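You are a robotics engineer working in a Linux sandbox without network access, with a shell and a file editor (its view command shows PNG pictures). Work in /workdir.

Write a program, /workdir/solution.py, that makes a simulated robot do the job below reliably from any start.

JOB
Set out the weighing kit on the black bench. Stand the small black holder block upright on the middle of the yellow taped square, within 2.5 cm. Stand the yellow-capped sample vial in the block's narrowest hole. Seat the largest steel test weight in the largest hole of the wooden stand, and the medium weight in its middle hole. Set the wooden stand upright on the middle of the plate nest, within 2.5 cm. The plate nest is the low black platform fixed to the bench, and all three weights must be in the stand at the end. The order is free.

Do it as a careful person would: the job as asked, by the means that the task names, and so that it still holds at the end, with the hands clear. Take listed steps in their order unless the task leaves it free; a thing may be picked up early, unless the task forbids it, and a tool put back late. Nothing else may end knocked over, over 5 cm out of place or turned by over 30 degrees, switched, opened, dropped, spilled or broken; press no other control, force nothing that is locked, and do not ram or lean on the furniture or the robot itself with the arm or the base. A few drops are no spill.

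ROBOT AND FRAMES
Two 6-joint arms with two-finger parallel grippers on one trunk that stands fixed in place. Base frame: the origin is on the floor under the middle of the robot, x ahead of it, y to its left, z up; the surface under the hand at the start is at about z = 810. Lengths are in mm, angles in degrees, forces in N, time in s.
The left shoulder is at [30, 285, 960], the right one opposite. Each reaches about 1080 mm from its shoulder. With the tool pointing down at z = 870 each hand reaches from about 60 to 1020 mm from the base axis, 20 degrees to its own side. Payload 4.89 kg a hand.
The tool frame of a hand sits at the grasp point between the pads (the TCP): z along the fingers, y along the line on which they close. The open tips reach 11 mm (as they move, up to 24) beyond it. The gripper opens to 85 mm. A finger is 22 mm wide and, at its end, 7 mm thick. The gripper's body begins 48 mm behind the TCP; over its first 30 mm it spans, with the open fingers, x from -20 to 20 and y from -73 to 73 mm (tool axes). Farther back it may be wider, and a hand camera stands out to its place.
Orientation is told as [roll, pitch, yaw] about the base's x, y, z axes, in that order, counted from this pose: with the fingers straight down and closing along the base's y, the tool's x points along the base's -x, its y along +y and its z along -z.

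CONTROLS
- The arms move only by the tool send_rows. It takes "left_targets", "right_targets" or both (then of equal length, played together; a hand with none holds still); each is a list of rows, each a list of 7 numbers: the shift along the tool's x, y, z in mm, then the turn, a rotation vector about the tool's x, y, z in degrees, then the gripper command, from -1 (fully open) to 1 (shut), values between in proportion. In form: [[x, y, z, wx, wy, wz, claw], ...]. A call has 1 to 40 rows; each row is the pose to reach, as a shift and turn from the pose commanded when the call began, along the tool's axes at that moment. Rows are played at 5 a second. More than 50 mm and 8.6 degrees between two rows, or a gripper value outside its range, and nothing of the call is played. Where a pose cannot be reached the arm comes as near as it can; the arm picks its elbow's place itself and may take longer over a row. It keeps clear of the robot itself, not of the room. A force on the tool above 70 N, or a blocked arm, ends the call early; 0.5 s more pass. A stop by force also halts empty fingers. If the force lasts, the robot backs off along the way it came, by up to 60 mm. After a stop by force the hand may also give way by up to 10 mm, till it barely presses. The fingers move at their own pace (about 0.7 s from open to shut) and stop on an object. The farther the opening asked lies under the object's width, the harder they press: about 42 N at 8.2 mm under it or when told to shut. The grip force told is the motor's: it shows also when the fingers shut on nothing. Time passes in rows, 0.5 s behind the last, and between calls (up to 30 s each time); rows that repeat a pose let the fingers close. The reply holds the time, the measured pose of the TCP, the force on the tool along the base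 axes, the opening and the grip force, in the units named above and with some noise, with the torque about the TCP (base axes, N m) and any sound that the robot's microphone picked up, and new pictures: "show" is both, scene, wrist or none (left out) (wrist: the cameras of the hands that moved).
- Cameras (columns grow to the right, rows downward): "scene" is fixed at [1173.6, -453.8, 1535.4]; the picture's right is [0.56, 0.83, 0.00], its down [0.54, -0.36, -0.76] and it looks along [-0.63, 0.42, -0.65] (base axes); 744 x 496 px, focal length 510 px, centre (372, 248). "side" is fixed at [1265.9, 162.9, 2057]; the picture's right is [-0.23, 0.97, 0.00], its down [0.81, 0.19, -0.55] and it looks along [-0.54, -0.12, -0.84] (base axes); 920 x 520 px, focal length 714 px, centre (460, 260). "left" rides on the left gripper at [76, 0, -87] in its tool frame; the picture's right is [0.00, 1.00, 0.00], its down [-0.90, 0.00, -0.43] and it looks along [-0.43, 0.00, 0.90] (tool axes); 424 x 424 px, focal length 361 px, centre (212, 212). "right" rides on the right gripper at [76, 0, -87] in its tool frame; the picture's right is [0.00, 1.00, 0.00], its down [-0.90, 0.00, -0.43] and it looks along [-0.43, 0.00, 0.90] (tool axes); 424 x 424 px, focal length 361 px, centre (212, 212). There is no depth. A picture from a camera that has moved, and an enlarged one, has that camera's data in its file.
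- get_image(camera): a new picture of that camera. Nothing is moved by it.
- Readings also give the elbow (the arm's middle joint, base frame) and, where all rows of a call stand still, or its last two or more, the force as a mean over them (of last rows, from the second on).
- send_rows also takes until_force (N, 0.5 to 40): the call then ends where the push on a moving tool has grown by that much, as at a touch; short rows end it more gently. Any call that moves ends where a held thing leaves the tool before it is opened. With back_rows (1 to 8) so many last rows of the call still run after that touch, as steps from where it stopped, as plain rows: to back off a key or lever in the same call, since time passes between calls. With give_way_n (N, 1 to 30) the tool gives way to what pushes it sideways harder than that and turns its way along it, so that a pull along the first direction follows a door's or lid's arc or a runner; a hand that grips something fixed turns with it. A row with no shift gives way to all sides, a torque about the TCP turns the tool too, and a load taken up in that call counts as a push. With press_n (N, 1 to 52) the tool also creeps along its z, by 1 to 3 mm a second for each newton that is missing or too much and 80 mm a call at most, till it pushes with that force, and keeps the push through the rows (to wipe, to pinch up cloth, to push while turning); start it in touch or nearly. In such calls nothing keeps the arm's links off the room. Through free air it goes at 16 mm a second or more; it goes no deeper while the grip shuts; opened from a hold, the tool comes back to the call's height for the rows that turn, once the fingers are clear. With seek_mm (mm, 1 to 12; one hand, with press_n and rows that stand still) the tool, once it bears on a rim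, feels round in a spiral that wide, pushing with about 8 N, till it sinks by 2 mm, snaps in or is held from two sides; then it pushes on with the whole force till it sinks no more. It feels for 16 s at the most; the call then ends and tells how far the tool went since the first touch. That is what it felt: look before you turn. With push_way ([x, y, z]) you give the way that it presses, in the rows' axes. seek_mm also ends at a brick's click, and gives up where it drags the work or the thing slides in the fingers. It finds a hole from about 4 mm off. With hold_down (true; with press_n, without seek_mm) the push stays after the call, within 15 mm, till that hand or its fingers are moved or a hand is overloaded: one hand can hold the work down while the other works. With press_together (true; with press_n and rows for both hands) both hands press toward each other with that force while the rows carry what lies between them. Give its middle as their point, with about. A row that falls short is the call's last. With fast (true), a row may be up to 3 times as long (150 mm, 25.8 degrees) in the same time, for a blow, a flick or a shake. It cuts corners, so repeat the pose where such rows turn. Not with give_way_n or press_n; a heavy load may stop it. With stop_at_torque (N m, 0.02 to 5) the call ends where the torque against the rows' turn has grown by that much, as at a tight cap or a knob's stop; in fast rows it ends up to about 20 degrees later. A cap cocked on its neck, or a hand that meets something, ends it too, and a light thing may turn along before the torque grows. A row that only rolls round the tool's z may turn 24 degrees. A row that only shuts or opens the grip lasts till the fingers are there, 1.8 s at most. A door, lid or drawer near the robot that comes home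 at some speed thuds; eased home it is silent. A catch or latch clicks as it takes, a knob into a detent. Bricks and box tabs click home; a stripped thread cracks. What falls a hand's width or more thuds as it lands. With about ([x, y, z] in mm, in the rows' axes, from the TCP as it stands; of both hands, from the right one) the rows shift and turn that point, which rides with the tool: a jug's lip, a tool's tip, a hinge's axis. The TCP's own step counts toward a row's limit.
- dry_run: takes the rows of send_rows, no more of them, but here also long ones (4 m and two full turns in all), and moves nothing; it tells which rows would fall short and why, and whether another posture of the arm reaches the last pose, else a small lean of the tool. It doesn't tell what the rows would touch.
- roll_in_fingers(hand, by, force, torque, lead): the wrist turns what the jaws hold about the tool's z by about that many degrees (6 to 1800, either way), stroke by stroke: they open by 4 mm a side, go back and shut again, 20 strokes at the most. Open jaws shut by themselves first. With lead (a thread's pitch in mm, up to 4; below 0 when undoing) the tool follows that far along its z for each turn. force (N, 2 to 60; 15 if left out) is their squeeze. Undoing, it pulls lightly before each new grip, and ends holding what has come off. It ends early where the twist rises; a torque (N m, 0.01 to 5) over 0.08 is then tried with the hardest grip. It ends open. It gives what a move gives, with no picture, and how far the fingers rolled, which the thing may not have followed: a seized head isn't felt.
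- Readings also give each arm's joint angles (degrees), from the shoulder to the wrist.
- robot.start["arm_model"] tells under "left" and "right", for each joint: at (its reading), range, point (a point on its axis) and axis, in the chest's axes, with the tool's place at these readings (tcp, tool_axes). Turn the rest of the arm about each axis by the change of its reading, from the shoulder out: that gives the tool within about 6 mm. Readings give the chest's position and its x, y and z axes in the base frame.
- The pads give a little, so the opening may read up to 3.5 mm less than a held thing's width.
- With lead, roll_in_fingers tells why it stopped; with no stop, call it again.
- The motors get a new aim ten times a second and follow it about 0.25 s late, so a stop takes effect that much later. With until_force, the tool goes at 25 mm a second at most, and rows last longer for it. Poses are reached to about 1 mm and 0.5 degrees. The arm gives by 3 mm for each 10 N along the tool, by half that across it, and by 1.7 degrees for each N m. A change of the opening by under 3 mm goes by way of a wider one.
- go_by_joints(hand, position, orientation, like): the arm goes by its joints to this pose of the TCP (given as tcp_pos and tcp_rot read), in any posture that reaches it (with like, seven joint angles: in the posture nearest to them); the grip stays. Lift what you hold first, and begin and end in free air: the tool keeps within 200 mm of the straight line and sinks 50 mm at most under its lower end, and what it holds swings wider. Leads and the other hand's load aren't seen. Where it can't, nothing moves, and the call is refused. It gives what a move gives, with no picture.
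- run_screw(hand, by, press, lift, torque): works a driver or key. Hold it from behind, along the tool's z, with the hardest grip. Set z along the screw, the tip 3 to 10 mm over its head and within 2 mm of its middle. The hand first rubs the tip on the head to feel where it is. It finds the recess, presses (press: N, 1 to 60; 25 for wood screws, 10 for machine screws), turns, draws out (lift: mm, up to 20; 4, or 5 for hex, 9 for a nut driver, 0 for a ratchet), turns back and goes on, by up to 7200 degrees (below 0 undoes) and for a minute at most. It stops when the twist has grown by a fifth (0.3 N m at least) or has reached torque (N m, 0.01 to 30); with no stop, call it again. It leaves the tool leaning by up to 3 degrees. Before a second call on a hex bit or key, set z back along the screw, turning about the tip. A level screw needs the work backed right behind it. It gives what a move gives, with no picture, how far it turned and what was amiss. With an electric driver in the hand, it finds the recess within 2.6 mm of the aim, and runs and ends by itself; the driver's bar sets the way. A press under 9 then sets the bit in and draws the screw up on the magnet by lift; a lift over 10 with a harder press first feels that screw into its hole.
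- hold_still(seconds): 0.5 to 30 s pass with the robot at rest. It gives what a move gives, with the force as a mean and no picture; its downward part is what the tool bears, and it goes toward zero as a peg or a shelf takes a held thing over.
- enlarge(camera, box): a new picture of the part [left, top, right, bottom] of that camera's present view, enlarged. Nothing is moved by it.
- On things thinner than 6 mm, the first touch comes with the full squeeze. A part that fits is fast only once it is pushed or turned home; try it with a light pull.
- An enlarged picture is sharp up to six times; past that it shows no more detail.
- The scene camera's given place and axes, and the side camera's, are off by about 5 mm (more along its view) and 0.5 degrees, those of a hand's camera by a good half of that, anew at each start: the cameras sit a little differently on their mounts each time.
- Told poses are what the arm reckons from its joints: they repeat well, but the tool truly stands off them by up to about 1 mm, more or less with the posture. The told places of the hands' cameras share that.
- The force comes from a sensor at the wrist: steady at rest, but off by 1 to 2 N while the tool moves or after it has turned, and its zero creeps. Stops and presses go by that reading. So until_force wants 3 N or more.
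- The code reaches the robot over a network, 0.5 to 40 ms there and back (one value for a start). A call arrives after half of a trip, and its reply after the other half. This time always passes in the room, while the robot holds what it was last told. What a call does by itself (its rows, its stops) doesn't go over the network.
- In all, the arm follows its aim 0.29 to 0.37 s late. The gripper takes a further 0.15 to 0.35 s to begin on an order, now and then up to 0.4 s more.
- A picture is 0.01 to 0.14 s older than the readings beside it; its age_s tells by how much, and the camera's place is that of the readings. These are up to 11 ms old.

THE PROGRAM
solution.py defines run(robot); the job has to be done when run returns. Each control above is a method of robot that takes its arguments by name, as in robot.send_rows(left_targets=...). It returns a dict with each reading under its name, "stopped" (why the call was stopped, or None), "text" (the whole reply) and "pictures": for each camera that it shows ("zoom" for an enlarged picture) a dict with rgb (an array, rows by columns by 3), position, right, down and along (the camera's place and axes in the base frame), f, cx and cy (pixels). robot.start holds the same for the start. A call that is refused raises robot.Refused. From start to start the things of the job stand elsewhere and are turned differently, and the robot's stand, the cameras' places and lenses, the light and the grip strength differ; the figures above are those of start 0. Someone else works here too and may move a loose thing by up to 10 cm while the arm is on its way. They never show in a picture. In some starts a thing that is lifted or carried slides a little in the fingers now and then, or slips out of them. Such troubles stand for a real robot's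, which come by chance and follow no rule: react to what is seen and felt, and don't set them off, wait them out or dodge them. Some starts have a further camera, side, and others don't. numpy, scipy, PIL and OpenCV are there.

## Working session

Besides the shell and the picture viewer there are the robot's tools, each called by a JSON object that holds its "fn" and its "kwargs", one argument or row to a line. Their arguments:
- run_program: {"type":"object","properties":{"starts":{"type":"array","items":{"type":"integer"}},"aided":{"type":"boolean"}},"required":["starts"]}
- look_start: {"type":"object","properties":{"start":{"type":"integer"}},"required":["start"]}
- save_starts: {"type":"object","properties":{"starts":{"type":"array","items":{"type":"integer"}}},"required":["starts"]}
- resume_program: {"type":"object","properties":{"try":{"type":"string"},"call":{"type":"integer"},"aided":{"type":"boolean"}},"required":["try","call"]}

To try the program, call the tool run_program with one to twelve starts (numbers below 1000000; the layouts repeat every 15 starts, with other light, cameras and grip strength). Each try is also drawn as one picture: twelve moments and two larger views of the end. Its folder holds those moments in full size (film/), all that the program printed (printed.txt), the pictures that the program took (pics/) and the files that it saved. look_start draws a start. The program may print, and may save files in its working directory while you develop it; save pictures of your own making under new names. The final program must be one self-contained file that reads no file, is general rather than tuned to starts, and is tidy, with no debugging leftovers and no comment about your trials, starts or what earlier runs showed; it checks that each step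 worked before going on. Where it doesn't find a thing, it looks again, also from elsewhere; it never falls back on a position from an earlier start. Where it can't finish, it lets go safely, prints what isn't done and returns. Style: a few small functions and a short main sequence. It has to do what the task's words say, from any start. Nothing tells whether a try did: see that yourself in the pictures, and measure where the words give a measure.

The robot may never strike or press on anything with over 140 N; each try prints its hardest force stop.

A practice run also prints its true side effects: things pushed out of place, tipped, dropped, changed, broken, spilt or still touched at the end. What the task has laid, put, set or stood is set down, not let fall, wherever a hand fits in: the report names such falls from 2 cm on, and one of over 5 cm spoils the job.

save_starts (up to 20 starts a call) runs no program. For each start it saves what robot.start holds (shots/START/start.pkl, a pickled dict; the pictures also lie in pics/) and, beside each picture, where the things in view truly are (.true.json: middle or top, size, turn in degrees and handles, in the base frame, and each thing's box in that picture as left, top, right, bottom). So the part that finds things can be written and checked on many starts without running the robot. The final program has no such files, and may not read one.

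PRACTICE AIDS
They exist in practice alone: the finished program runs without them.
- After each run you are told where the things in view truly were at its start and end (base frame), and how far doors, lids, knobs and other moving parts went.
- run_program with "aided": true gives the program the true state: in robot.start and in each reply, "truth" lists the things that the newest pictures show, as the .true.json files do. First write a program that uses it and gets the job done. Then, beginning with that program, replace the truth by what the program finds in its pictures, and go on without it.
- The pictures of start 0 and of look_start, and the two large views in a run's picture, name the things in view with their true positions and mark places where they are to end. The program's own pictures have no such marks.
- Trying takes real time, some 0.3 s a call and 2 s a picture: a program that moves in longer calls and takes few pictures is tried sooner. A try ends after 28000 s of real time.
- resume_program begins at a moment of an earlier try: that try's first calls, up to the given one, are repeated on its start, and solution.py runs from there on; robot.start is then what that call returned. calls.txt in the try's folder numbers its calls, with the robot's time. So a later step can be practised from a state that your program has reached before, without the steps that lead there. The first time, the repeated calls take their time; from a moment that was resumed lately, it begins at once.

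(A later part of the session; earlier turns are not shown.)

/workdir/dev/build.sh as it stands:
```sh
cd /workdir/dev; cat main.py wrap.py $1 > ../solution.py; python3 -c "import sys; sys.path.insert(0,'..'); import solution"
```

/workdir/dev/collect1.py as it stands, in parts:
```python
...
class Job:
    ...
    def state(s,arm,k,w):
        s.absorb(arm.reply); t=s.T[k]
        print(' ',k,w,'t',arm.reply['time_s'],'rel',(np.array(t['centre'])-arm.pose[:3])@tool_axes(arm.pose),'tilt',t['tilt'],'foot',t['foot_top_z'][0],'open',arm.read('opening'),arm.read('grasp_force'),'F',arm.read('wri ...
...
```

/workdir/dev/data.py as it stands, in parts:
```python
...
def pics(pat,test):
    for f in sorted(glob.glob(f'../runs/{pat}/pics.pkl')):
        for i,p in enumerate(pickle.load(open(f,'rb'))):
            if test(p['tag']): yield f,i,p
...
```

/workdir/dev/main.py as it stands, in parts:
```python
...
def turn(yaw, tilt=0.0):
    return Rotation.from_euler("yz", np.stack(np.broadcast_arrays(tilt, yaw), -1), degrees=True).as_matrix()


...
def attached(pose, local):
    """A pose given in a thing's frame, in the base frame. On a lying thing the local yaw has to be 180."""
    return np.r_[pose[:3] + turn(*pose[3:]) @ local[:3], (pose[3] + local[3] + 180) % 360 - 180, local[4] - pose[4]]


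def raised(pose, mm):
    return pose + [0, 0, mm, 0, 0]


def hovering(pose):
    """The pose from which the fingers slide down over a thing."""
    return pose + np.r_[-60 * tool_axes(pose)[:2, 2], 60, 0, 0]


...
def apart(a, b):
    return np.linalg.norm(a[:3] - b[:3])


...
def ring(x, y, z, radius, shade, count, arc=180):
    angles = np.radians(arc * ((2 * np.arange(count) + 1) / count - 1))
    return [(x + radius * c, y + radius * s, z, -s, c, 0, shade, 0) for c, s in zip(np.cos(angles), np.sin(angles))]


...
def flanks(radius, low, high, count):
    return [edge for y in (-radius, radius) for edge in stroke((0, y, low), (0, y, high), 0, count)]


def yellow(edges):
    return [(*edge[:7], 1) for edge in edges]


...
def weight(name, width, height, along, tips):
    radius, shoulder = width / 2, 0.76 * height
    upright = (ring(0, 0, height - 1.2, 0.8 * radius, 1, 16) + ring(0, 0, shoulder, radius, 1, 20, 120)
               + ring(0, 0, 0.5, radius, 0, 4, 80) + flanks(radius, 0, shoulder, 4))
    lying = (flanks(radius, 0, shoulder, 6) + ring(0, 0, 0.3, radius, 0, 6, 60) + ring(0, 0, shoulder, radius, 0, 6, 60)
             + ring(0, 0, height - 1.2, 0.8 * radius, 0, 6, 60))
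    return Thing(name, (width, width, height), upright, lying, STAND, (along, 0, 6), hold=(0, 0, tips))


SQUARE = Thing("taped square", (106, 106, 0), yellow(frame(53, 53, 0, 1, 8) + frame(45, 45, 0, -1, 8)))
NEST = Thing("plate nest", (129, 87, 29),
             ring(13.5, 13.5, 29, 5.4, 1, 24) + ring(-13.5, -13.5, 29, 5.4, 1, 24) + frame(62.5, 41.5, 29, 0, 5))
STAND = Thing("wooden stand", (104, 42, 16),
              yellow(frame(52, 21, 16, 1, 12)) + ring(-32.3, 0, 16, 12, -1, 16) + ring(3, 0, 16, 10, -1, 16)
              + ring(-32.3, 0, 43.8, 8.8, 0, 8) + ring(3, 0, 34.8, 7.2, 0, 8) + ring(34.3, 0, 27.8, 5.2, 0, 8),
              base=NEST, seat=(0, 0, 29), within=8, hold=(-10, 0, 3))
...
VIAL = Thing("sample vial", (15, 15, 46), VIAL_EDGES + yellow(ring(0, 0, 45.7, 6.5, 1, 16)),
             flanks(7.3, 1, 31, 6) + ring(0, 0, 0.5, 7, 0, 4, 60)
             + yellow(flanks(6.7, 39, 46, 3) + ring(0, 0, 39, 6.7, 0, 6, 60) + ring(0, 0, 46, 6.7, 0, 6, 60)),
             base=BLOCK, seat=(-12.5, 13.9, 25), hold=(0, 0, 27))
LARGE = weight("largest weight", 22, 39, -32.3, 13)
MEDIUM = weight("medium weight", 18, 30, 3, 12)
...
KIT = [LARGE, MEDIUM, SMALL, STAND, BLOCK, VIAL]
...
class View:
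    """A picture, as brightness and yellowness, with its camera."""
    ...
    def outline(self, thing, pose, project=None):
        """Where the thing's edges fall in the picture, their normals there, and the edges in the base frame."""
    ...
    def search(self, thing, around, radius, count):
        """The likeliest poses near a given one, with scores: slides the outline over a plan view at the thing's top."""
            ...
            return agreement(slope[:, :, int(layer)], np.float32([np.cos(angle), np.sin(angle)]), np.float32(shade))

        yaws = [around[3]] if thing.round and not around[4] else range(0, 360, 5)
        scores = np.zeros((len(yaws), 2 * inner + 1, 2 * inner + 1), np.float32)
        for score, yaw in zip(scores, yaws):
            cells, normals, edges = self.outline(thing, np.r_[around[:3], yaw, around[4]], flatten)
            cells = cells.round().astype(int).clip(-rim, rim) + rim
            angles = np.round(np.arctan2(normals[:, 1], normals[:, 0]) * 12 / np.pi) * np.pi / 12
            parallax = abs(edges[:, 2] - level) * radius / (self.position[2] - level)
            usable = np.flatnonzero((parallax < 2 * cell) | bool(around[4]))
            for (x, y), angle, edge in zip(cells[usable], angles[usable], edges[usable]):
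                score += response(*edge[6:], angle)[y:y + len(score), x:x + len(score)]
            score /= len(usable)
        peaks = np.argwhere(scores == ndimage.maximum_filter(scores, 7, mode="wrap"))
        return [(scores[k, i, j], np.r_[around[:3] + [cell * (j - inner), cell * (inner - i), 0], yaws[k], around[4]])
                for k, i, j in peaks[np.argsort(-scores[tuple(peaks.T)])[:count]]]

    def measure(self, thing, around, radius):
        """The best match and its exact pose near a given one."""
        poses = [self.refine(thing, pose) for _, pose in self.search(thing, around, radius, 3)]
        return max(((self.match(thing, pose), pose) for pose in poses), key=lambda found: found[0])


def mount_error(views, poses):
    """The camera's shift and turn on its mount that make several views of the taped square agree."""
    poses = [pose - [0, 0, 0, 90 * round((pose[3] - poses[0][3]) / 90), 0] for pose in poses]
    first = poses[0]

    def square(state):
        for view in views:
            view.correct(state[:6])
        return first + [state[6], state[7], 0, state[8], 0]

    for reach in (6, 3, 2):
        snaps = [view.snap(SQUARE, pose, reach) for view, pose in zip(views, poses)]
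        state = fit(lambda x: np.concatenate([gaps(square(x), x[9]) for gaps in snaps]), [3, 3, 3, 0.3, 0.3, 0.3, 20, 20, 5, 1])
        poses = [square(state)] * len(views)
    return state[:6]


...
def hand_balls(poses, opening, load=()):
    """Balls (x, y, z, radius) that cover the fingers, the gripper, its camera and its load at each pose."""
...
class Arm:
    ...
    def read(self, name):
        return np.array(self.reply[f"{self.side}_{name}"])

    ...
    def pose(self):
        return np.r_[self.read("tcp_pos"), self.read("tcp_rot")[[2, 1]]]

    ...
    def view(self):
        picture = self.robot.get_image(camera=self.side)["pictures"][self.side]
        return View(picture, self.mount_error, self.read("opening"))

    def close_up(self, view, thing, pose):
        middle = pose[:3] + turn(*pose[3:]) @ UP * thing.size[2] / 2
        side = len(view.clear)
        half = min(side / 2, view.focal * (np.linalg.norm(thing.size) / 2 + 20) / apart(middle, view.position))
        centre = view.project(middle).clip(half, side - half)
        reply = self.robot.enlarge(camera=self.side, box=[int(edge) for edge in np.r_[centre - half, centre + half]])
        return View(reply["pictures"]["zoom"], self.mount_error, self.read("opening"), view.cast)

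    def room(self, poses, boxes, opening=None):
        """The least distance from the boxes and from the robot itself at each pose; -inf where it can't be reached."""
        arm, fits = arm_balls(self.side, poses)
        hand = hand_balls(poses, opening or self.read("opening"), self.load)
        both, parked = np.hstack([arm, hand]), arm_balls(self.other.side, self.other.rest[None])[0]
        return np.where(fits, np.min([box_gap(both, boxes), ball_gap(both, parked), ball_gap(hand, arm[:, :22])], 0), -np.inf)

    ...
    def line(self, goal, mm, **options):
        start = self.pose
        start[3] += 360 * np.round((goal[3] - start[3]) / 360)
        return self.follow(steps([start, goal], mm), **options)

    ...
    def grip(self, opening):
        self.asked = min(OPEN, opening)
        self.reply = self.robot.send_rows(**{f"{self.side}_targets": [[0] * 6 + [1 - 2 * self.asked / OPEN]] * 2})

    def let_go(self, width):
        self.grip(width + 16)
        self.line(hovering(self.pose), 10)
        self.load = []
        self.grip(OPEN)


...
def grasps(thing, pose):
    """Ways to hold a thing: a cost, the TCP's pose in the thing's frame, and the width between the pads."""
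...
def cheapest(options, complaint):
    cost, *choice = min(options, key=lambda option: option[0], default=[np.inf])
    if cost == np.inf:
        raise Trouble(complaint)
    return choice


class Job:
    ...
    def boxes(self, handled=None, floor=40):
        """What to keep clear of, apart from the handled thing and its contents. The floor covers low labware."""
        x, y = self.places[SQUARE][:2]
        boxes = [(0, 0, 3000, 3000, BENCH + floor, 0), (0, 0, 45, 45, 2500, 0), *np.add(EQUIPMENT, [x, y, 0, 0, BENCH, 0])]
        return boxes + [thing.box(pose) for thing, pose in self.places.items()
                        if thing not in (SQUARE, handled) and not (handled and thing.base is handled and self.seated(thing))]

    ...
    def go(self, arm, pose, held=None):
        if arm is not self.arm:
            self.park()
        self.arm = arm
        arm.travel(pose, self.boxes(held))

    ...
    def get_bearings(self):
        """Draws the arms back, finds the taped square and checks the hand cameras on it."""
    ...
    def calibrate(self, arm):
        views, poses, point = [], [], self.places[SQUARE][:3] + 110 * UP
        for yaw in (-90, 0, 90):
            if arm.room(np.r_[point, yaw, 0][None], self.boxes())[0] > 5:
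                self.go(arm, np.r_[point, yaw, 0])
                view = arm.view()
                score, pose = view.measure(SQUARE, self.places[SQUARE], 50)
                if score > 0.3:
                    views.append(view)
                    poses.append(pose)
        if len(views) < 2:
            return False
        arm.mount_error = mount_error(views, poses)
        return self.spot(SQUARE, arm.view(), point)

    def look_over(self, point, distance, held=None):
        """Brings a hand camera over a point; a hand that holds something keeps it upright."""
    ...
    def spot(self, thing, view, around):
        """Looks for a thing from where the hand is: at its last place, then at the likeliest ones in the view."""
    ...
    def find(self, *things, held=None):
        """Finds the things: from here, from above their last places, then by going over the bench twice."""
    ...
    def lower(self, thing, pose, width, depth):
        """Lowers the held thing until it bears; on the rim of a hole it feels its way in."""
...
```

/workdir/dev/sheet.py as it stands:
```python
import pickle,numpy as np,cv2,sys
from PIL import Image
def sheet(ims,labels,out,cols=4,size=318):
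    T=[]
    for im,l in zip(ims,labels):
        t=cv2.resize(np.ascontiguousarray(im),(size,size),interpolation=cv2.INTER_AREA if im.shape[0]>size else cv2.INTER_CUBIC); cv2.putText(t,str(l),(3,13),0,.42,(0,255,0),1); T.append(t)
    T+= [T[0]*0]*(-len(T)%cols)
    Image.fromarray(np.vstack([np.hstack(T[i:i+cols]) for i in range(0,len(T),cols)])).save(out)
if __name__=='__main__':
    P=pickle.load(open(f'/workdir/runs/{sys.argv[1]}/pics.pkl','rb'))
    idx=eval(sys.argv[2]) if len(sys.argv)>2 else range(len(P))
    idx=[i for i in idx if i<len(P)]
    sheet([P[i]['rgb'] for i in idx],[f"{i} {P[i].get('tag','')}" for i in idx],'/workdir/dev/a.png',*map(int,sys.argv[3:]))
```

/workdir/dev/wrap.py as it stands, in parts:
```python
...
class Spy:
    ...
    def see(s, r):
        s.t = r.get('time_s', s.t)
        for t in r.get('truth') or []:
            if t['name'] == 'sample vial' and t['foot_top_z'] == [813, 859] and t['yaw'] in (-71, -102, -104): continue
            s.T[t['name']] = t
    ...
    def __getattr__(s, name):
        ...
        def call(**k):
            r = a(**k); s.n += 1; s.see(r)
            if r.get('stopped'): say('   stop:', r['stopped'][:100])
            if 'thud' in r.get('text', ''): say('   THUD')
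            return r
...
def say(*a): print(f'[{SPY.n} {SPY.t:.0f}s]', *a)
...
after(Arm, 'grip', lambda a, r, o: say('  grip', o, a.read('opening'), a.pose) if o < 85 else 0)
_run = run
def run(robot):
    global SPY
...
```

View /workdir/dev/a.png

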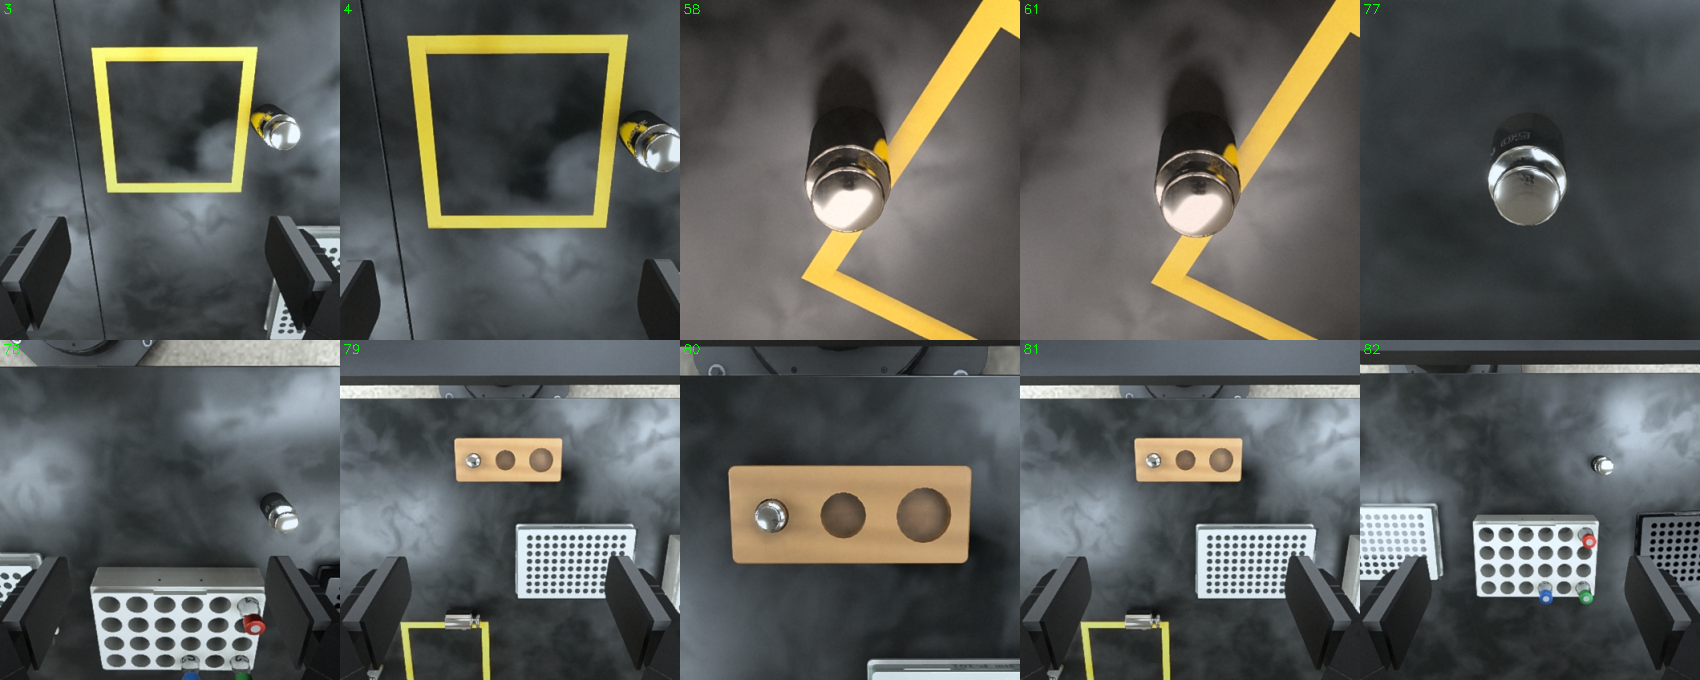

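```bash
cd /workdir/dev; grep -B1 -A1 "left the tool\|not in the fingers\|stopped on its way\|THUD" ../runs/007_start0/printed.txt | grep -v "pic " | cut -c1-150; grep "90. *\]$" ../runs/007_start0/printed.txt | grep "pic" | awk '$7>0.5' | cut -c1-110 | head -30;  grep -A8 "PLAN.*55. \]" ../runs/007_start0/printed.txt | grep -v pic | cut -c1-170 | head; grep LOWERED ../runs/007_start0/printed.txt | sed 's/.*LOWERED//; s/open.*//' | awk '{printf "%s;", $0}' | tr -s ' ' | sed 's/ weight off//g; s/ off//g'
```

```text
[140 203s]   grip 13 21.6 [428.1 -63.9 848.1   0.2  -0.2]
[141 206s]    stop: stopped in row 10 (right hand): the held thing left the tool; the commanded pose is now the measured
[142 207s]   grip 38 38.0 [426.9 -64.6 919.1   0.2  -0.2]
the largest weight is not in the fingers
--
[161 237s]   grip 34 34.0 [266.4 254.3 846.7   0.   -0.2]
the medium weight is not in the fingers
--
[179 258s]   grip 9 18.0 [271.9 326.3 846.5  -0.1  -0.1]
[180 260s]    stop: stopped in row 8 (left hand): the held thing left the tool; the commanded pose is now the measured o
[181 262s]   grip 34 33.6 [271.7 325.4 894.7  -0.1  -0.3]
the medium weight is not in the fingers
--
[519 804s]   grip 13 21.6 [427.4 -34.  847.2   1.6  -0.2]
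[521 808s]    stop: stopped in row 9 (right hand): the held thing left the tool; the commanded pose is now the measured 
[523 813s]    stop: stopped in row 15 (right hand): the force on the tool changed by as much as was asked; the commanded
--
[641 997s]   grip 9 18.0 [274.  334.9 846.3   0.2  -0.5]
[642 1000s]    stop: stopped in row 10 (left hand): the held thing left the tool; the commanded pose is now the measured 
[643 1001s]   grip 34 33.6 [273.7 335.2 902.5   0.2   0.1]
the medium weight is not in the fingers
--
[883 1269s]   grip 42 51.2 [ 904.3 -109.4  853.    -4.6  -34.8]
[884 1272s]    stop: stopped in row 10 (left hand): the held thing left the tool; the commanded pose is now the measured 
[885 1273s]   grip 67 67.2 [ 904.1 -108.7  909.3   -4.4  -35.1]
the holder block is not in the fingers
--
[1285 1780s]   spot medium weight NO true [281. 359. 806. -16.  90.]
the left arm was stopped on its way
--
[1375 1857s]   spot medium weight NO true [281. 359. 806. -16.  90.]
the left arm was stopped on its way
--
[1836 2550s]   grip 33 42.0 [252.7  30.6 834.8  89.6  -0.1]
[1837 2552s]    stop: stopped in row 8 (left hand): the held thing left the tool; the commanded pose is now the measured o
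[1838 2554s]   grip 58 58.4 [252.6  31.2 878.8  89.6  -0.1]
the wooden stand is not in the fingers
--
[1924 2710s]   grip 42 50.8 [ 903.  -112.5  853.1   -4.3  -34.9]
[1926 2714s]    stop: stopped in row 8 (left hand): the held thing left the tool; the commanded pose is now the measured o
[1928 2718s]    stop: stopped in row 11 (left hand): the force on the tool changed by as much as was asked; the commanded 
[483 748s]      pic 187 largest weight 0.58 [520.6 -45.9 821.   89.6  90. ]
[483 748s]      pic 187 other vial 0.53 [534.  -53.5 817.5  88.6  90. ]
[490 754s]      pic 193 largest weight 0.83 [427.8 -52.9 821.   90.4  90. ]
[490 754s]      pic 193 medium weight 0.65 [426.5 -59.3 819.   91.7  90. ]
[490 754s]      pic 193 small weight 0.67 [424.3 -46.8 816.5 272.8  90. ]
[493 758s]      pic 195 largest weight 0.88 [427.7 -53.1 821.   91.   90. ]
[493 758s]      pic 195 medium weight 0.62 [426.8 -37.1 819.  274.   90. ]
[493 758s]      pic 195 small weight 0.70 [417.5 -61.2 816.5  13.9  90. ]
[537 821s]      pic 213 largest weight 0.57 [452.4 -42.  821.   90.   90. ]
[537 821s]      pic 213 other vial 0.53 [451.  -51.  817.5  91.9  90. ]
[542 828s]      pic 217 largest weight 0.88 [427.2 -34.5 821.  269.9  90. ]
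[542 828s]      pic 217 medium weight 0.80 [426.3 -53.8 819.  270.4  90. ]
[542 828s]      pic 217 small weight 0.51 [429.2 -59.4 816.5 272.   90. ]
[545 836s]      pic 219 largest weight 0.92 [427.8 -38.  821.  268.9  90. ]
[545 836s]      pic 219 medium weight 0.69 [427.3 -29.6 819.  268.8  90. ]
[545 836s]      pic 219 small weight 0.62 [416.8 -34.6 816.5  15.   90. ]
[655 1012s]      pic 259 medium weight 0.53 [352.4 269.7 819.  177.4  90. ]
[656 1012s]      pic 260 medium weight 0.52 [352.3 269.6 819.  177.2  90. ]
[657 1012s]      pic 261 medium weight 0.51 [352.3 248.6 819.  175.9  90. ]
[665 1016s]      pic 268 medium weight 0.57 [408.7 197.5 819.   88.   90. ]
[665 1016s]      pic 268 largest weight 0.51 [406.3 199.9 821.   89.9  90. ]
[665 1016s]      pic 268 small weight 0.59 [386.2 218.3 816.5 268.9  90. ]
[666 1016s]      pic 269 medium weight 0.62 [354.7 210.1 819.  179.4  90. ]
[666 1016s]      pic 269 small weight 0.63 [343.6 218.3 816.5 269.1  90. ]
[669 1016s]      pic 272 medium weight 0.62 [354.7 210.1 819.  179.2  90. ]
[669 1016s]      pic 272 small weight 0.65 [343.5 218.2 816.5 268.7  90. ]
[706 1040s]      pic 305 medium weight 0.51 [458.2 -82.2 819.  270.   90. ]
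[707 1040s]      pic 306 medium weight 0.61 [413.7 -52.3 819.   -0.8  90. ]
[707 1040s]      pic 306 small weight 0.75 [421.8 -42.8 816.5 273.   90. ]
[708 1040s]      pic 307 medium weight 0.59 [414.7 -50.7 819.  346.6  90. ]
[483 748s] PLAN largest weight right [520.8 -19.  838.3 -90.4 -35. ] [-17.3   0.   27.  180.   55. ]
--
[490 754s] PLAN largest weight right [427.6 -26.  838.3 -89.6 -35. ] [-17.3   0.   27.  180.   55. ]
[493 758s]   spot largest weight [427.7 -53.1 821.   91.   90. ] true [428. -35. 806.   0.  90.]
[494 761s]   grip 44 44.4 [428.    8.8 898.3 -89.6 -34.8]
[497 768s]   grip 13 21.6 [426.7 -26.6 838.  -88.4 -35.2]
[501 780s]    stop: stopped in row 7 (right hand): the force on the tool changed by as much as was asked; the commanded 
--
[537 821s] PLAN largest weight right [452.4 -15.1 838.3 -90.  -35. ] [-17.3   0.   27.  180.   55. ]
[542 828s]   spot largest weight [427.2 -34.5 821.  269.9  90. ] true [427. -56. 806.  -2.  90.]
 largest [ 0.4 0.2 -0.6] ; largest [0.1 0.5 2.6] ; largest [-0.3 0.1 -0.2] ; medium [0.2 0.1 0.4] ; medium [ 0.7 -0.1 -0.8] ; wooden stand [-0.2 0.4 -0.1] ; wooden stand [-0.3 -0.6 -0. ] ; wooden stand [ 0.3 -0. 0.4] ; wooden stand [0.1 0.3 0.6] ; holder block [ 0.1 0.4 -0.2] ; holder block [-0.1 -0.5 0.1] ; holder block [ 0.1 -0.9 0.8] ; holder block [ 0. -0.8 27.4] ; sample vial [ 0.4 -0.1 0.6] ; sample vial [-0.2 -0. 0.2] ; sample vial [ 0.2 -0.3 0.4] ; sample vial [0.3 0. 0.4] ; largest [ 0.2 -0.3 0.9] ; largest [0.5 0.3 9. ] ; largest [-0.5 0.7 3.9] ; largest [ 0.4 0.5 -0.2] ; medium [ 0.5 -0.1 0.2] ; medium [ 0.9 -0.1 0. ] ; wooden stand [ 0.7 -0.2 1.6] ; wooden stand [ 0.2 -0.3 0.2] ; wooden stand [ 0. -0.3 -0.3] ; wooden stand [-0.3 0.2 -0.1] ; holder block [0.4 0.2 0.3] ; holder block [0.3 0.3 0.3] ; holder block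 [ 0. -0.2 -0.1] ; sample vial [0. 0.5 0.9] ; sample vial [ 0.6 -0.1 0.2] ; sample vial [-0.4 -0.2 0. ] ; sample vial [-0.1 0.3 0.3] ; largest [ 0.3 0.5 -0.8] ; largest [0.2 0.2 2.4] ; largest [ 0.1 -0.3 2. ] ; largest [0.5 0.5 0.8] ; wooden stand [ 0.1 0.2 -0.1] ; wooden stand [ 0.4 -0.3 0.2] ; wooden stand [ 0.8 -0.3 0.4] ; wooden stand [ 0.3 -0.1 -0.1] ; holder block [-0.8 -0.6 -0.2] ; holder block [-0.1 0.1 -0.1] ; holder block [ 0.4 -0.7 18.9] ; holder block [0.1 0.4 0.7] ; sample vial [ 0.1 -0.2 0. ] ; sample vial [0.4 0.2 0.1] ; sample vial [0.5 0.2 0.4] ; sample vial [0.2 0.2 0. ] ; largest [-0.5 -0.2 0.5] ; largest [-0.3 0.1 0.1] ; largest [ 0.5 -0.4 0.3] ; largest [0.2 0.4 0.8] ; wooden stand [-0.4 -0.4 -0. ] ; wooden stand [ 0.3 -0. 5.8] ; wooden stand [-0.1 0. -0.3] ; holder block [-0.8 0.1 0.4] ; holder block [-0.3 -0.6 -0. ] ; holder block [-0.2 -0.2 6.1] ; holder block [ 0. 0.3 33.5] ; sample vial [ 0.6 -0.1 0.8] ; sample vial [0.3 0.3 0.2] ; sample vial [ 0.3 -0.3 -0.1] ; sample vial [-0.1 0.2 0.1] ;
```

```bash
cd /workdir/dev; python3 - <<'E'
s=open('main.py').read()
def rep(a,b):
    global s
    assert s.count(a)==1,(a,s.count(a)); s=s.replace(a,b)
rep('''            parallax = abs(edges[:, 2] - level) * radius / (self.position[2] - level)
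            usable = np.flatnonzero((parallax < 2 * cell) | bool(around[4]))
''','''            usable = np.flatnonzero(abs(edges[:, 2] - level) < 15)
''')
rep('''hand = hand_balls(poses, opening or self.read("opening"), self.load)''','''hand = hand_balls(poses, opening) if opening else hand_balls(poses, self.read("opening"), self.load)''')
rep('''def mount_error(views, poses):
    """The camera's shift and turn on its mount that make several views of the taped square agree."""''','''def reconcile(views, poses):
    """The camera's shift and turn on its mount that make several views of the taped square agree, and the square's pose."""''')
rep("    return state[:6]\n","    return state[:6], poses[0]\n")
rep('''        arm.mount_error = mount_error(views, poses)
        return self.spot(SQUARE, arm.view(), point)''','''        arm.mount_error, self.places[SQUARE] = reconcile(views, poses)
        self.views[SQUARE] = views[0]
        return True''')
open('main.py','w').write(s)
s=open('wrap.py').read()
rep("            r = a(**k); s.n += 1; s.see(r)\n","            r = a(**k); s.n += 1; s.see(r); assert s.n < 600\n")
rep("_run = run\n",'''_travel = Arm.travel
def travel(a, goal, boxes):
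    try: _travel(a, goal, boxes)
    except Trouble: say('TRAVEL', a.side, a.pose, goal, a.read('joint angles'), a.reply['text'][-300:]); raise
Arm.travel = travel
_run = run
''')
open('wrap.py','w').write(s)
E
cat > lay.py <<'E'

def _run(robot):
    job = Job(robot); job.get_bearings()
    a = job.arm; a.line(np.r_[a.pose[:3], 0, 0], 20)
    cmd = None
    for d, n, opt in [(10, 2, {}), (10, 2, {}), (0, 2, {}), (0, 2, {}), (.3, 2, {}), (.3, 2, {}), (1, 2, {}), (1, 2, {}), (3, 2, {}), (3, 2, {}), (-3, 2, {}), (-3, 2, {}), (10, 7, dict(until_force=4)), (10, 7, dict(until_force=4)), (-10, 7, {}), (-10, 7, {})]:
        r = robot.send_rows(**{a.side + '_targets': [[0, 0, d * (i + 1) / n, 0, 0, 0, -1] for i in range(n)]}, **opt); a.reply = r
        cmd = a.pose if cmd is None else raised(cmd, -d)
        print('MOVE', d, a.pose - cmd)
    job.find(VIAL, LARGE, MEDIUM, STAND)
    for t in (VIAL, LARGE, MEDIUM):
        job.look_over(job.places[t], 200); job.find(t)
        (_, g, w), = grasps(t, np.r_[0, 0, 0, 0, 90]); p = job.places[t]
        O = []
        for arm in job.arms:
            for y in range(0, 360, 15):
                up = attached(np.r_[p[:3], y, 0], g); ly = np.r_[p[:3] + turn(y) @ [-15, 0, w / 2], y, 90]; dn = attached(ly, g)
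                O.append((-min(10, arm.room(np.array([up, hovering(up), raised(dn, 5), hovering(dn), raised(dn, 72)]), job.boxes(t, -20), w + 22).min()) + abs(up[3] - (90 if t is not MEDIUM else -90)) * .01, arm, up, dn, ly))
        arm, up, dn, ly = cheapest(O, 'no')
        job.go(arm, hovering(up)); arm.grip(w + 22); arm.line(up, 5, until_force=6); arm.grip(w - 9); arm.line(raised(up, 72), 8)
        job.lower(t, dn, w, 0); arm.let_go(w); job.places[t] = ly
        v = arm.view(); arm.close_up(v, t, ly)
        for off, d in (((0, 0), 300), ((60, -50), 300), ((-40, 110), 420), ((90, -90), 420)):
            if job.look_over(ly[:3] + [*off, 0], d): v = job.arm.view(); job.arm.close_up(v, t, ly)
E
sh build.sh lay.py
```

```text
(no output)
```

{"fn": "run_program", "kwargs": {
  "starts": [18,2,19],
  "aided": true
}}

```text
start 18: the program ran to its end; ended at 208 s after 129 calls; force stops 0; side effects: none; picture: runs/008_start18/film.png
truly, at the start (base frame, mm): vial holder block middle [787.0, -50.0, 836.0], turned -167.0 degrees; yellow taped square top [492.0, 40.0, 810.0], turned -90.0 degrees; sample vial middle [452.0, -78.0, 833.0], turned -65.0 degrees; holder block narrow hole top [802.0, -60.0, 835.0], turned -167.0 degrees; hundred gram test weight middle [317.0, -164.0, 829.0], turned -162.0 degrees; 100 gram hole of the stand top [279.0, 19.0, 816.0], turned -90.0 degrees; fifty gram test weight middle [258.0, 205.0, 825.0], turned -62.0 degrees; 50 gram hole of the stand top [279.0, -16.0, 816.0], turned -90.0 degrees; test weight stand middle [279.0, -13.0, 818.0], turned -90.0 degrees; plate nest top [735.0, 203.0, 839.0], turned -90.0 degrees; microplate lid middle [408.0, 190.0, 823.0], turned -90.0 degrees; microplate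 middle [408.0, 190.0, 817.0], turned -90.0 degrees; sample vial middle [451.0, 370.0, 836.0], turned -71.0 degrees; vial rack middle [421.0, 360.0, 824.0], turned -90.0 degrees; sample vial middle [451.0, 410.0, 836.0], turned -102.0 degrees; front clamp jaw middle [830.0, 213.0, 925.0], slid to -1.1 (shut -1.0, open 3.0)
truly, at the end (base frame, mm): vial holder block middle [787.0, -50.0, 836.0], turned -167.0 degrees; yellow taped square top [492.0, 40.0, 810.0], turned -90.0 degrees; sample vial middle [453.0, -85.0, 817.0], turned 0.0 degrees; holder block narrow hole top [802.0, -60.0, 835.0], turned -167.0 degrees; hundred gram test weight middle [312.0, -164.0, 821.0], turned -90.0 degrees; 100 gram hole of the stand top [279.0, 19.0, 816.0], turned -90.0 degrees; fifty gram test weight middle [255.0, 205.0, 819.0], turned -15.0 degrees; 50 gram hole of the stand top [279.0, -16.0, 816.0], turned -90.0 degrees; test weight stand middle [279.0, -13.0, 818.0], turned -90.0 degrees; plate nest top [735.0, 203.0, 839.0], turned -90.0 degrees; microplate lid middle [408.0, 190.0, 823.0], turned -90.0 degrees; twenty gram test weight middle [279.0, -47.0, 827.0], turned -90.0 degrees; microplate middle [408.0, 190.0, 817.0], turned -90.0 degrees; vial rack middle [421.0, 360.0, 824.0], turned -90.0 degrees; sample vial middle [451.0, 370.0, 836.0], turned -71.0 degrees
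truly, parts that move: front clamp jaw slides from -1 (shut) to 3 (open) mm: -1.1 at the start, -1.1 to -1.1 on the way, -1.1 at the end

start 2: the program ran to its end; ended at 210 s after 139 calls; force stops 0; side effects: none; picture: runs/008_start2/film.png
truly, at the start (base frame, mm): vial holder block middle [819.0, 8.0, 836.0], turned -56.0 degrees; yellow taped square top [492.0, 40.0, 810.0], turned -90.0 degrees; sample vial middle [284.0, -244.0, 833.0], turned 163.0 degrees; holder block narrow hole top [823.0, 26.0, 835.0], turned -56.0 degrees; hundred gram test weight middle [429.0, -1.0, 829.0], turned 160.0 degrees; 100 gram hole of the stand top [253.0, 97.0, 816.0], turned -90.0 degrees; fifty gram test weight middle [262.0, 246.0, 825.0], turned 141.0 degrees; 50 gram hole of the stand top [253.0, 62.0, 816.0], turned -90.0 degrees; test weight stand middle [253.0, 65.0, 818.0], turned -90.0 degrees; plate nest top [735.0, 203.0, 839.0], turned -90.0 degrees; emergency stop middle [731.0, 515.0, 899.0], slid to 0.0 (shut 0.0, open 6.0); clamp valve middle [655.0, 518.0, 862.0], turned to 0.0 degrees (shut 0.0, open 90.0); air pump switch middle [655.0, 578.0, 862.0], turned to 0.0 degrees (shut 0.0, open 90.0); sample vial middle [480.0, 410.0, 836.0], turned -102.0 degrees; sample vial middle [480.0, 370.0, 836.0], turned -71.0 degrees; front clamp jaw middle [830.0, 213.0, 925.0], slid to -1.1 (shut -1.0, open 3.0)
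truly, at the end (base frame, mm): vial holder block middle [819.0, 8.0, 836.0], turned -56.0 degrees; yellow taped square top [492.0, 40.0, 810.0], turned -90.0 degrees; sample vial middle [286.0, -253.0, 817.0], turned -165.0 degrees; holder block narrow hole top [823.0, 26.0, 835.0], turned -56.0 degrees; hundred gram test weight middle [441.0, 21.0, 821.0], turned 134.0 degrees; 100 gram hole of the stand top [253.0, 97.0, 816.0], turned -90.0 degrees; fifty gram test weight middle [261.0, 247.0, 819.0], turned 149.0 degrees; 50 gram hole of the stand top [253.0, 62.0, 816.0], turned -90.0 degrees; test weight stand middle [253.0, 65.0, 818.0], turned -90.0 degrees; plate nest top [735.0, 203.0, 839.0], turned -90.0 degrees; twenty gram test weight middle [253.0, 31.0, 827.0], turned -90.0 degrees; microplate lid middle [437.0, 190.0, 823.0], turned -90.0 degrees; microplate middle [437.0, 190.0, 817.0], turned -90.0 degrees; vial rack middle [450.0, 360.0, 824.0], turned -90.0 degrees; sample vial middle [480.0, 370.0, 836.0], turned -71.0 degrees; sample vial middle [420.0, 410.0, 836.0], turned -104.0 degrees
truly, parts that move: emergency stop slides from 0 (shut) to 6 (open) mm: 0 at the start, 0 to 0 on the way, 0 at the end; clamp valve turns from 0 (shut) to 90 (open) degrees: 0 at the start, 0 to 0 on the way, 0 at the end; air pump switch turns from 0 (shut) to 90 (open) degrees: 0 at the start, 0 to 0 on the way, 0 at the end; front clamp jaw slides from -1 (shut) to 3 (open) mm: -1.1 at the start, -1.1 to -1.1 on the way, -1.1 at the end

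start 19: the program ran to its end; ended at 215 s after 136 calls; force stops 0; side effects: none; picture: runs/008_start19/film.png
truly, at the start (base frame, mm): vial holder block middle [944.0, -114.0, 836.0], turned 139.0 degrees; yellow taped square top [492.0, 90.0, 810.0], turned -90.0 degrees; sample vial middle [448.0, -286.0, 833.0], turned -127.0 degrees; holder block narrow hole top [944.0, -133.0, 835.0], turned 139.0 degrees; hundred gram test weight middle [372.0, -2.0, 829.0], turned -79.0 degrees; 100 gram hole of the stand top [314.0, 117.0, 816.0], turned -90.0 degrees; fifty gram test weight middle [228.0, 175.0, 825.0], turned -32.0 degrees; 50 gram hole of the stand top [314.0, 82.0, 816.0], turned -90.0 degrees; test weight stand middle [314.0, 85.0, 818.0], turned -90.0 degrees; plate nest top [735.0, 253.0, 839.0], turned -90.0 degrees; glass vial middle [851.0, 263.0, 962.0], turned -60.0 degrees; front clamp jaw middle [830.0, 263.0, 925.0], slid to -1.1 (shut -1.0, open 3.0); rear clamp jaw middle [873.0, 263.0, 925.0], slid to -1.1 (shut -1.0, open 3.0); sample vial middle [455.0, 420.0, 836.0], turned -71.0 degrees; emergency stop middle [731.0, 565.0, 899.0], slid to 0.0 (shut 0.0, open 6.0); sample vial middle [455.0, 460.0, 836.0], turned -102.0 degrees
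truly, at the end (base frame, mm): vial holder block middle [944.0, -114.0, 836.0], turned 139.0 degrees; yellow taped square top [492.0, 90.0, 810.0], turned -90.0 degrees; sample vial middle [447.0, -296.0, 817.0], turned 180.0 degrees; holder block narrow hole top [944.0, -133.0, 835.0], turned 139.0 degrees; hundred gram test weight middle [369.0, -7.0, 821.0], turned -30.0 degrees; 100 gram hole of the stand top [314.0, 117.0, 816.0], turned -90.0 degrees; fifty gram test weight middle [228.0, 175.0, 819.0], turned -76.0 degrees; 50 gram hole of the stand top [314.0, 82.0, 816.0], turned -90.0 degrees; test weight stand middle [314.0, 85.0, 818.0], turned -90.0 degrees; plate nest top [735.0, 253.0, 839.0], turned -90.0 degrees; twenty gram test weight middle [314.0, 51.0, 827.0], turned -90.0 degrees; microplate lid middle [412.0, 240.0, 823.0], turned -90.0 degrees; microplate middle [412.0, 240.0, 817.0], turned -90.0 degrees
truly, parts that move: front clamp jaw slides from -1 (shut) to 3 (open) mm: -1.1 at the start, -1.1 to -1.1 on the way, -1.1 at the end; rear clamp jaw slides from -1 (shut) to 3 (open) mm: -1.1 at the start, -1.1 to -1.1 on the way, -1.1 at the end; emergency stop slides from 0 (shut) to 6 (open) mm: 0 at the start, 0 to 0 on the way, 0 at the end
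```

```bash
cd /workdir/dev; paste <(grep MOVE ../runs/008_start18/printed.txt) <(grep MOVE ../runs/008_start2/printed.txt) <(grep MOVE ../runs/008_start19/printed.txt); cat > t.py <<'E'
import pickle,numpy as np,glob
from sheet import sheet
I=[];L=[]
for f in sorted(glob.glob('../runs/008_*/pics.pkl')):
    P=pickle.load(open(f,'rb')); Z=[(i,p) for i,p in enumerate(P) if p['guess'] is not None and p['guess'][4]]
    for n,(i,p) in enumerate(Z):
        if n%5 in(0,1,3): I.append(p['rgb'][42:-42,42:-42]); L.append(f'{f[17:-9]} {i}')
sheet(I,L,'a.png',9,210)
E
python3 t.py
```

```text
MOVE 10 [0. 0. 0. 0. 0.]	MOVE 10 [0. 0. 0. 0. 0.]	MOVE 10 [0. 0. 0. 0. 0.]
MOVE 10 [0.  0.  0.1 0.  0. ]	MOVE 10 [-0.2 -0.1 -0.3  0.   0. ]	MOVE 10 [0.1 0.5 0.3 0.  0. ]
MOVE 0 [0.  0.  0.2 0.  0. ]	MOVE 0 [-0.2 -0.1 -0.4  0.   0. ]	MOVE 0 [0.1 0.5 0.3 0.  0. ]
MOVE 0 [0.  0.  0.2 0.  0. ]	MOVE 0 [-0.2 -0.1 -0.4  0.   0. ]	MOVE 0 [0.1 0.4 0.3 0.  0. ]
MOVE 0.3 [0.  0.  0.5 0.  0. ]	MOVE 0.3 [-0.2 -0.1 -0.1  0.   0. ]	MOVE 0.3 [ 0.2  0.4 -0.2  0.   0. ]
MOVE 0.3 [-0.1 -0.1 -0.2  0.   0. ]	MOVE 0.3 [-0.2 -0.1  0.2  0.   0. ]	MOVE 0.3 [0.2 0.5 0.5 0.  0. ]
MOVE 1 [-0.2  0.1 -0.3  0.   0. ]	MOVE 1 [-0.1 -0.1  0.1  0.   0. ]	MOVE 1 [0.3 0.5 0.6 0.  0. ]
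MOVE 1 [ 0.1  0.3 -0.3  0.   0. ]	MOVE 1 [0.  0.1 0.2 0.  0. ]	MOVE 1 [0.3 0.3 0.3 0.  0. ]
MOVE 3 [ 0.   0.  -0.4  0.   0. ]	MOVE 3 [-0.1  0.1  0.3  0.   0. ]	MOVE 3 [-0.1  0.5  0.1  0.   0. ]
MOVE 3 [-0.3  0.2 -0.1  0.   0. ]	MOVE 3 [-0.3  0.1  0.2  0.   0. ]	MOVE 3 [0.1 0.4 0.2 0.  0. ]
MOVE -3 [-0.1  0.  -0.1  0.   0. ]	MOVE -3 [ 0.   0.1 -0.8  0.   0. ]	MOVE -3 [0.1 0.4 0.4 0.  0. ]
MOVE -3 [-0.2  0.1 -0.1  0.   0. ]	MOVE -3 [-0.2  0.3 -0.8  0.   0. ]	MOVE -3 [0.2 0.6 0.3 0.  0. ]
MOVE 10 [-0.3  0.   0.3  0.   0. ]	MOVE 10 [-0.4 -0.1 -0.4  0.   0. ]	MOVE 10 [0.2 0.6 0.1 0.  0. ]
MOVE 10 [ 0.1  0.3 -0.1  0.   0. ]	MOVE 10 [-0.3  0.  -0.3  0.   0. ]	MOVE 10 [0.1 0.6 0.2 0.  0. ]
MOVE -10 [-0.5  0.2 -0.1  0.   0. ]	MOVE -10 [-0.6  0.  -0.6  0.   0. ]	MOVE -10 [-0.2  0.4  0.   0.   0. ]
MOVE -10 [-0.2  0.4  0.   0.   0. ]	MOVE -10 [ 0.1  0.2 -0.2  0.   0. ]	MOVE -10 [-0.5  0.5 -0.2  0.   0. ]
```

View /workdir/dev/a.png

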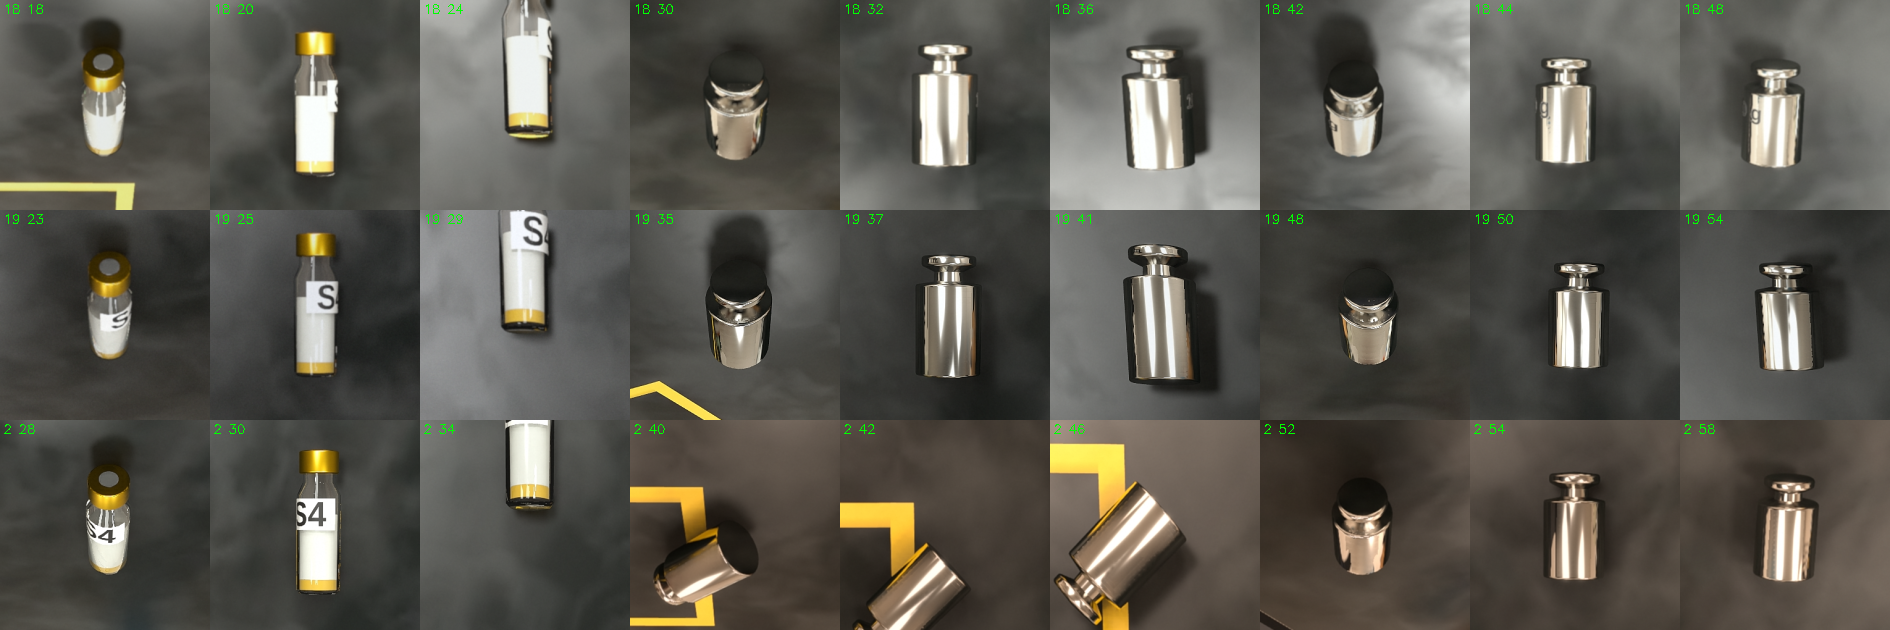

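```bash
cd /workdir/dev; cat > ed.py <<'E'
def edit(path,*pairs):
    s=open(path).read()
    for a,b in zip(pairs[::2],pairs[1::2]):
        assert s.count(a)==1,(a,s.count(a)); s=s.replace(a,b)
    open(path,'w').write(s)
E
python3 - <<'E'
from ed import edit
edit('main.py','''    lying = (flanks(radius, 0, shoulder, 6) + ring(0, 0, 0.3, radius, 0, 6, 60) + ring(0, 0, shoulder, radius, 0, 6, 60)
             + ring(0, 0, height - 1.2, 0.8 * radius, 0, 6, 60))
''','''    lying = (flanks(radius, 0, shoulder, 3) + flanks(0.72 * radius, 0, shoulder, 3) + flanks(0.3 * radius, 0.8 * height, 0.88 * height, 2)
             + band(radius, 0.3, shoulder, 6) + band(0.8 * radius, 0.91 * height, 0.99 * height, 4))
''','''def yellow(edges):''','''def band(radius, low, high, count):
    return ring(0, 0, low, radius, 1, count, 45) + ring(0, 0, high, radius, -1, count, 45)


def yellow(edges):''','''             flanks(7.3, 1, 31, 6) + ring(0, 0, 0.5, 7, 0, 4, 60)
             + yellow(flanks(6.7, 39, 46, 3) + ring(0, 0, 39, 6.7, 0, 6, 60) + ring(0, 0, 46, 6.7, 0, 6, 60)),
''','''             flanks(5.9, 3, 20, 5) + yellow(flanks(6.3, 39, 46, 3) + band(6.5, 38.7, 46, 5) + band(6, 1.5, 5, 3)),
''')
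E
cat > d2.py <<'E'
from main import *
import pickle,glob
from sheet import sheet
np.set_printoptions(precision=2,suppress=True,linewidth=190)
NAMES = {'largest weight': 'hundred gram test weight', 'medium weight': 'fifty gram test weight', 'small weight': 'twenty gram test weight', 'wooden stand': 'test weight stand',
         'holder block': 'vial holder block', 'sample vial': 'sample vial', 'taped square': 'yellow taped square', 'plate nest': 'plate nest'}
BY={t.name:t for t in KIT+[SQUARE,NEST]}
def load(r): return pickle.load(open(r if r.endswith('pkl') else f'../runs/{r}/pics.pkl','rb'))
def view(p): return View(p,p['err'],p['opening'],p['cast'])
def true(p,th):
    t=p['T'][NAMES[th.name]]; return np.r_[t.get('centre',t.get('top'))[:2],t.get('foot_top_z',[810])[0],t['yaw'],0.]
def draw(v,th,pose,half=None,size=300):
    px=v.outline(th,pose)[0]; c=(px.min(0)+px.max(0))/2; h=half or np.ptp(px,axis=0).max()*.65; s=size/2/h
    im=cv2.warpAffine(v.picture['rgb'],np.array([[s,0,size/2-s*c[0]+(s-1)/2],[0,s,size/2-s*c[1]+(s-1)/2]]),(size,size),flags=cv2.INTER_CUBIC)
    for x,y in (px-c)*s+size/2: cv2.circle(im,(int(x),int(y)),1,(255,0,0),-1)
    return im
E
cat > t.py <<'E'
from d2 import *
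I=[];L=[]
for f in sorted(glob.glob('../runs/008_*/pics.pkl')):
    P=load(f); Z=[(i,p) for i,p in enumerate(P) if p['guess'] is not None and p['guess'][4]]; out=[]
    for n,(i,p) in enumerate(Z):
        th=BY[p['tag']]; v=view(p); s,q=v.measure(th,p['guess'],14); w=view(P[i-1]); c=true(p,th)
        F=w.search(th,np.r_[c[:2]+30,810+th.size[0]/2,0,90],.65*apart(w.position,c),8)
        r=[k for k,(a,x) in enumerate(F) if apart(x,q)<10]
        out.append(f"{th.name[0]}{i}:{s:.2f}/r{r[0] if r else '-'},{F[r[0] if r else 0][0]:.2f}")
        if n%5 in(1,2): I.append(draw(v,th,q)); L.append(f'{f[17:-9]} {i} {s:.2f}')
    print(*out)
P=load('007_start0')
for i,p in enumerate(P):
    if p['guess'] is not None and p['guess'][4]: print(i,'%.2f'%view(p).measure(BY[p['tag']],p['guess'],14)[0],end='; ')
sheet(I,L,'a.png',6,270)
E
python3 t.py
```

```text
s18:0.69/r0,0.68 s20:0.93/r0,0.83 s22:0.86/r0,0.78 s24:0.96/r0,0.47 s26:0.94/r0,0.64 l30:0.69/r1,0.37 l32:0.93/r0,0.48 l34:0.85/r0,0.63 l36:0.82/r-,0.40 l38:0.86/r0,0.47 m42:0.74/r2,0.40 m44:0.90/r2,0.48 m46:0.85/r6,0.40 m48:0.79/r6,0.42 m50:0.85/r6,0.33
s23:0.69/r0,0.62 s25:0.94/r0,0.77 s27:0.94/r0,0.80 s29:0.62/r0,0.35 s31:0.91/r0,0.63 l35:0.72/r2,0.47 l37:0.93/r0,0.54 l39:0.84/r4,0.35 l41:0.89/r0,0.41 l43:0.81/r-,0.42 m48:0.66/r3,0.40 m50:0.87/r0,0.47 m52:0.73/r-,0.49 m54:0.72/r-,0.46 m56:0.74/r0,0.43
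s28:0.82/r0,0.69 s30:0.96/r0,0.82 s32:0.94/r0,0.74 s34:0.61/r5,0.37 s36:0.94/r0,0.53 l40:0.80/r6,0.41 l42:0.91/r-,0.46 l44:0.88/r-,0.40 l46:0.89/r-,0.44 l48:0.81/r-,0.39 m52:0.68/r1,0.49 m54:0.81/r2,0.44 m56:0.79/r-,0.40 m58:0.92/r7,0.42 m60:0.79/r0,0.38
178 0.53; 179 0.35; 180 0.25; 181 0.39; 182 0.20; 186 0.31; 187 0.28; 189 0.17; 192 0.22; 193 0.53; 195 0.74; 209 0.46; 210 0.43; 211 0.44; 212 0.44; 213 0.28; 215 0.31; 217 0.69; 219 0.76; 259 0.36; 
```

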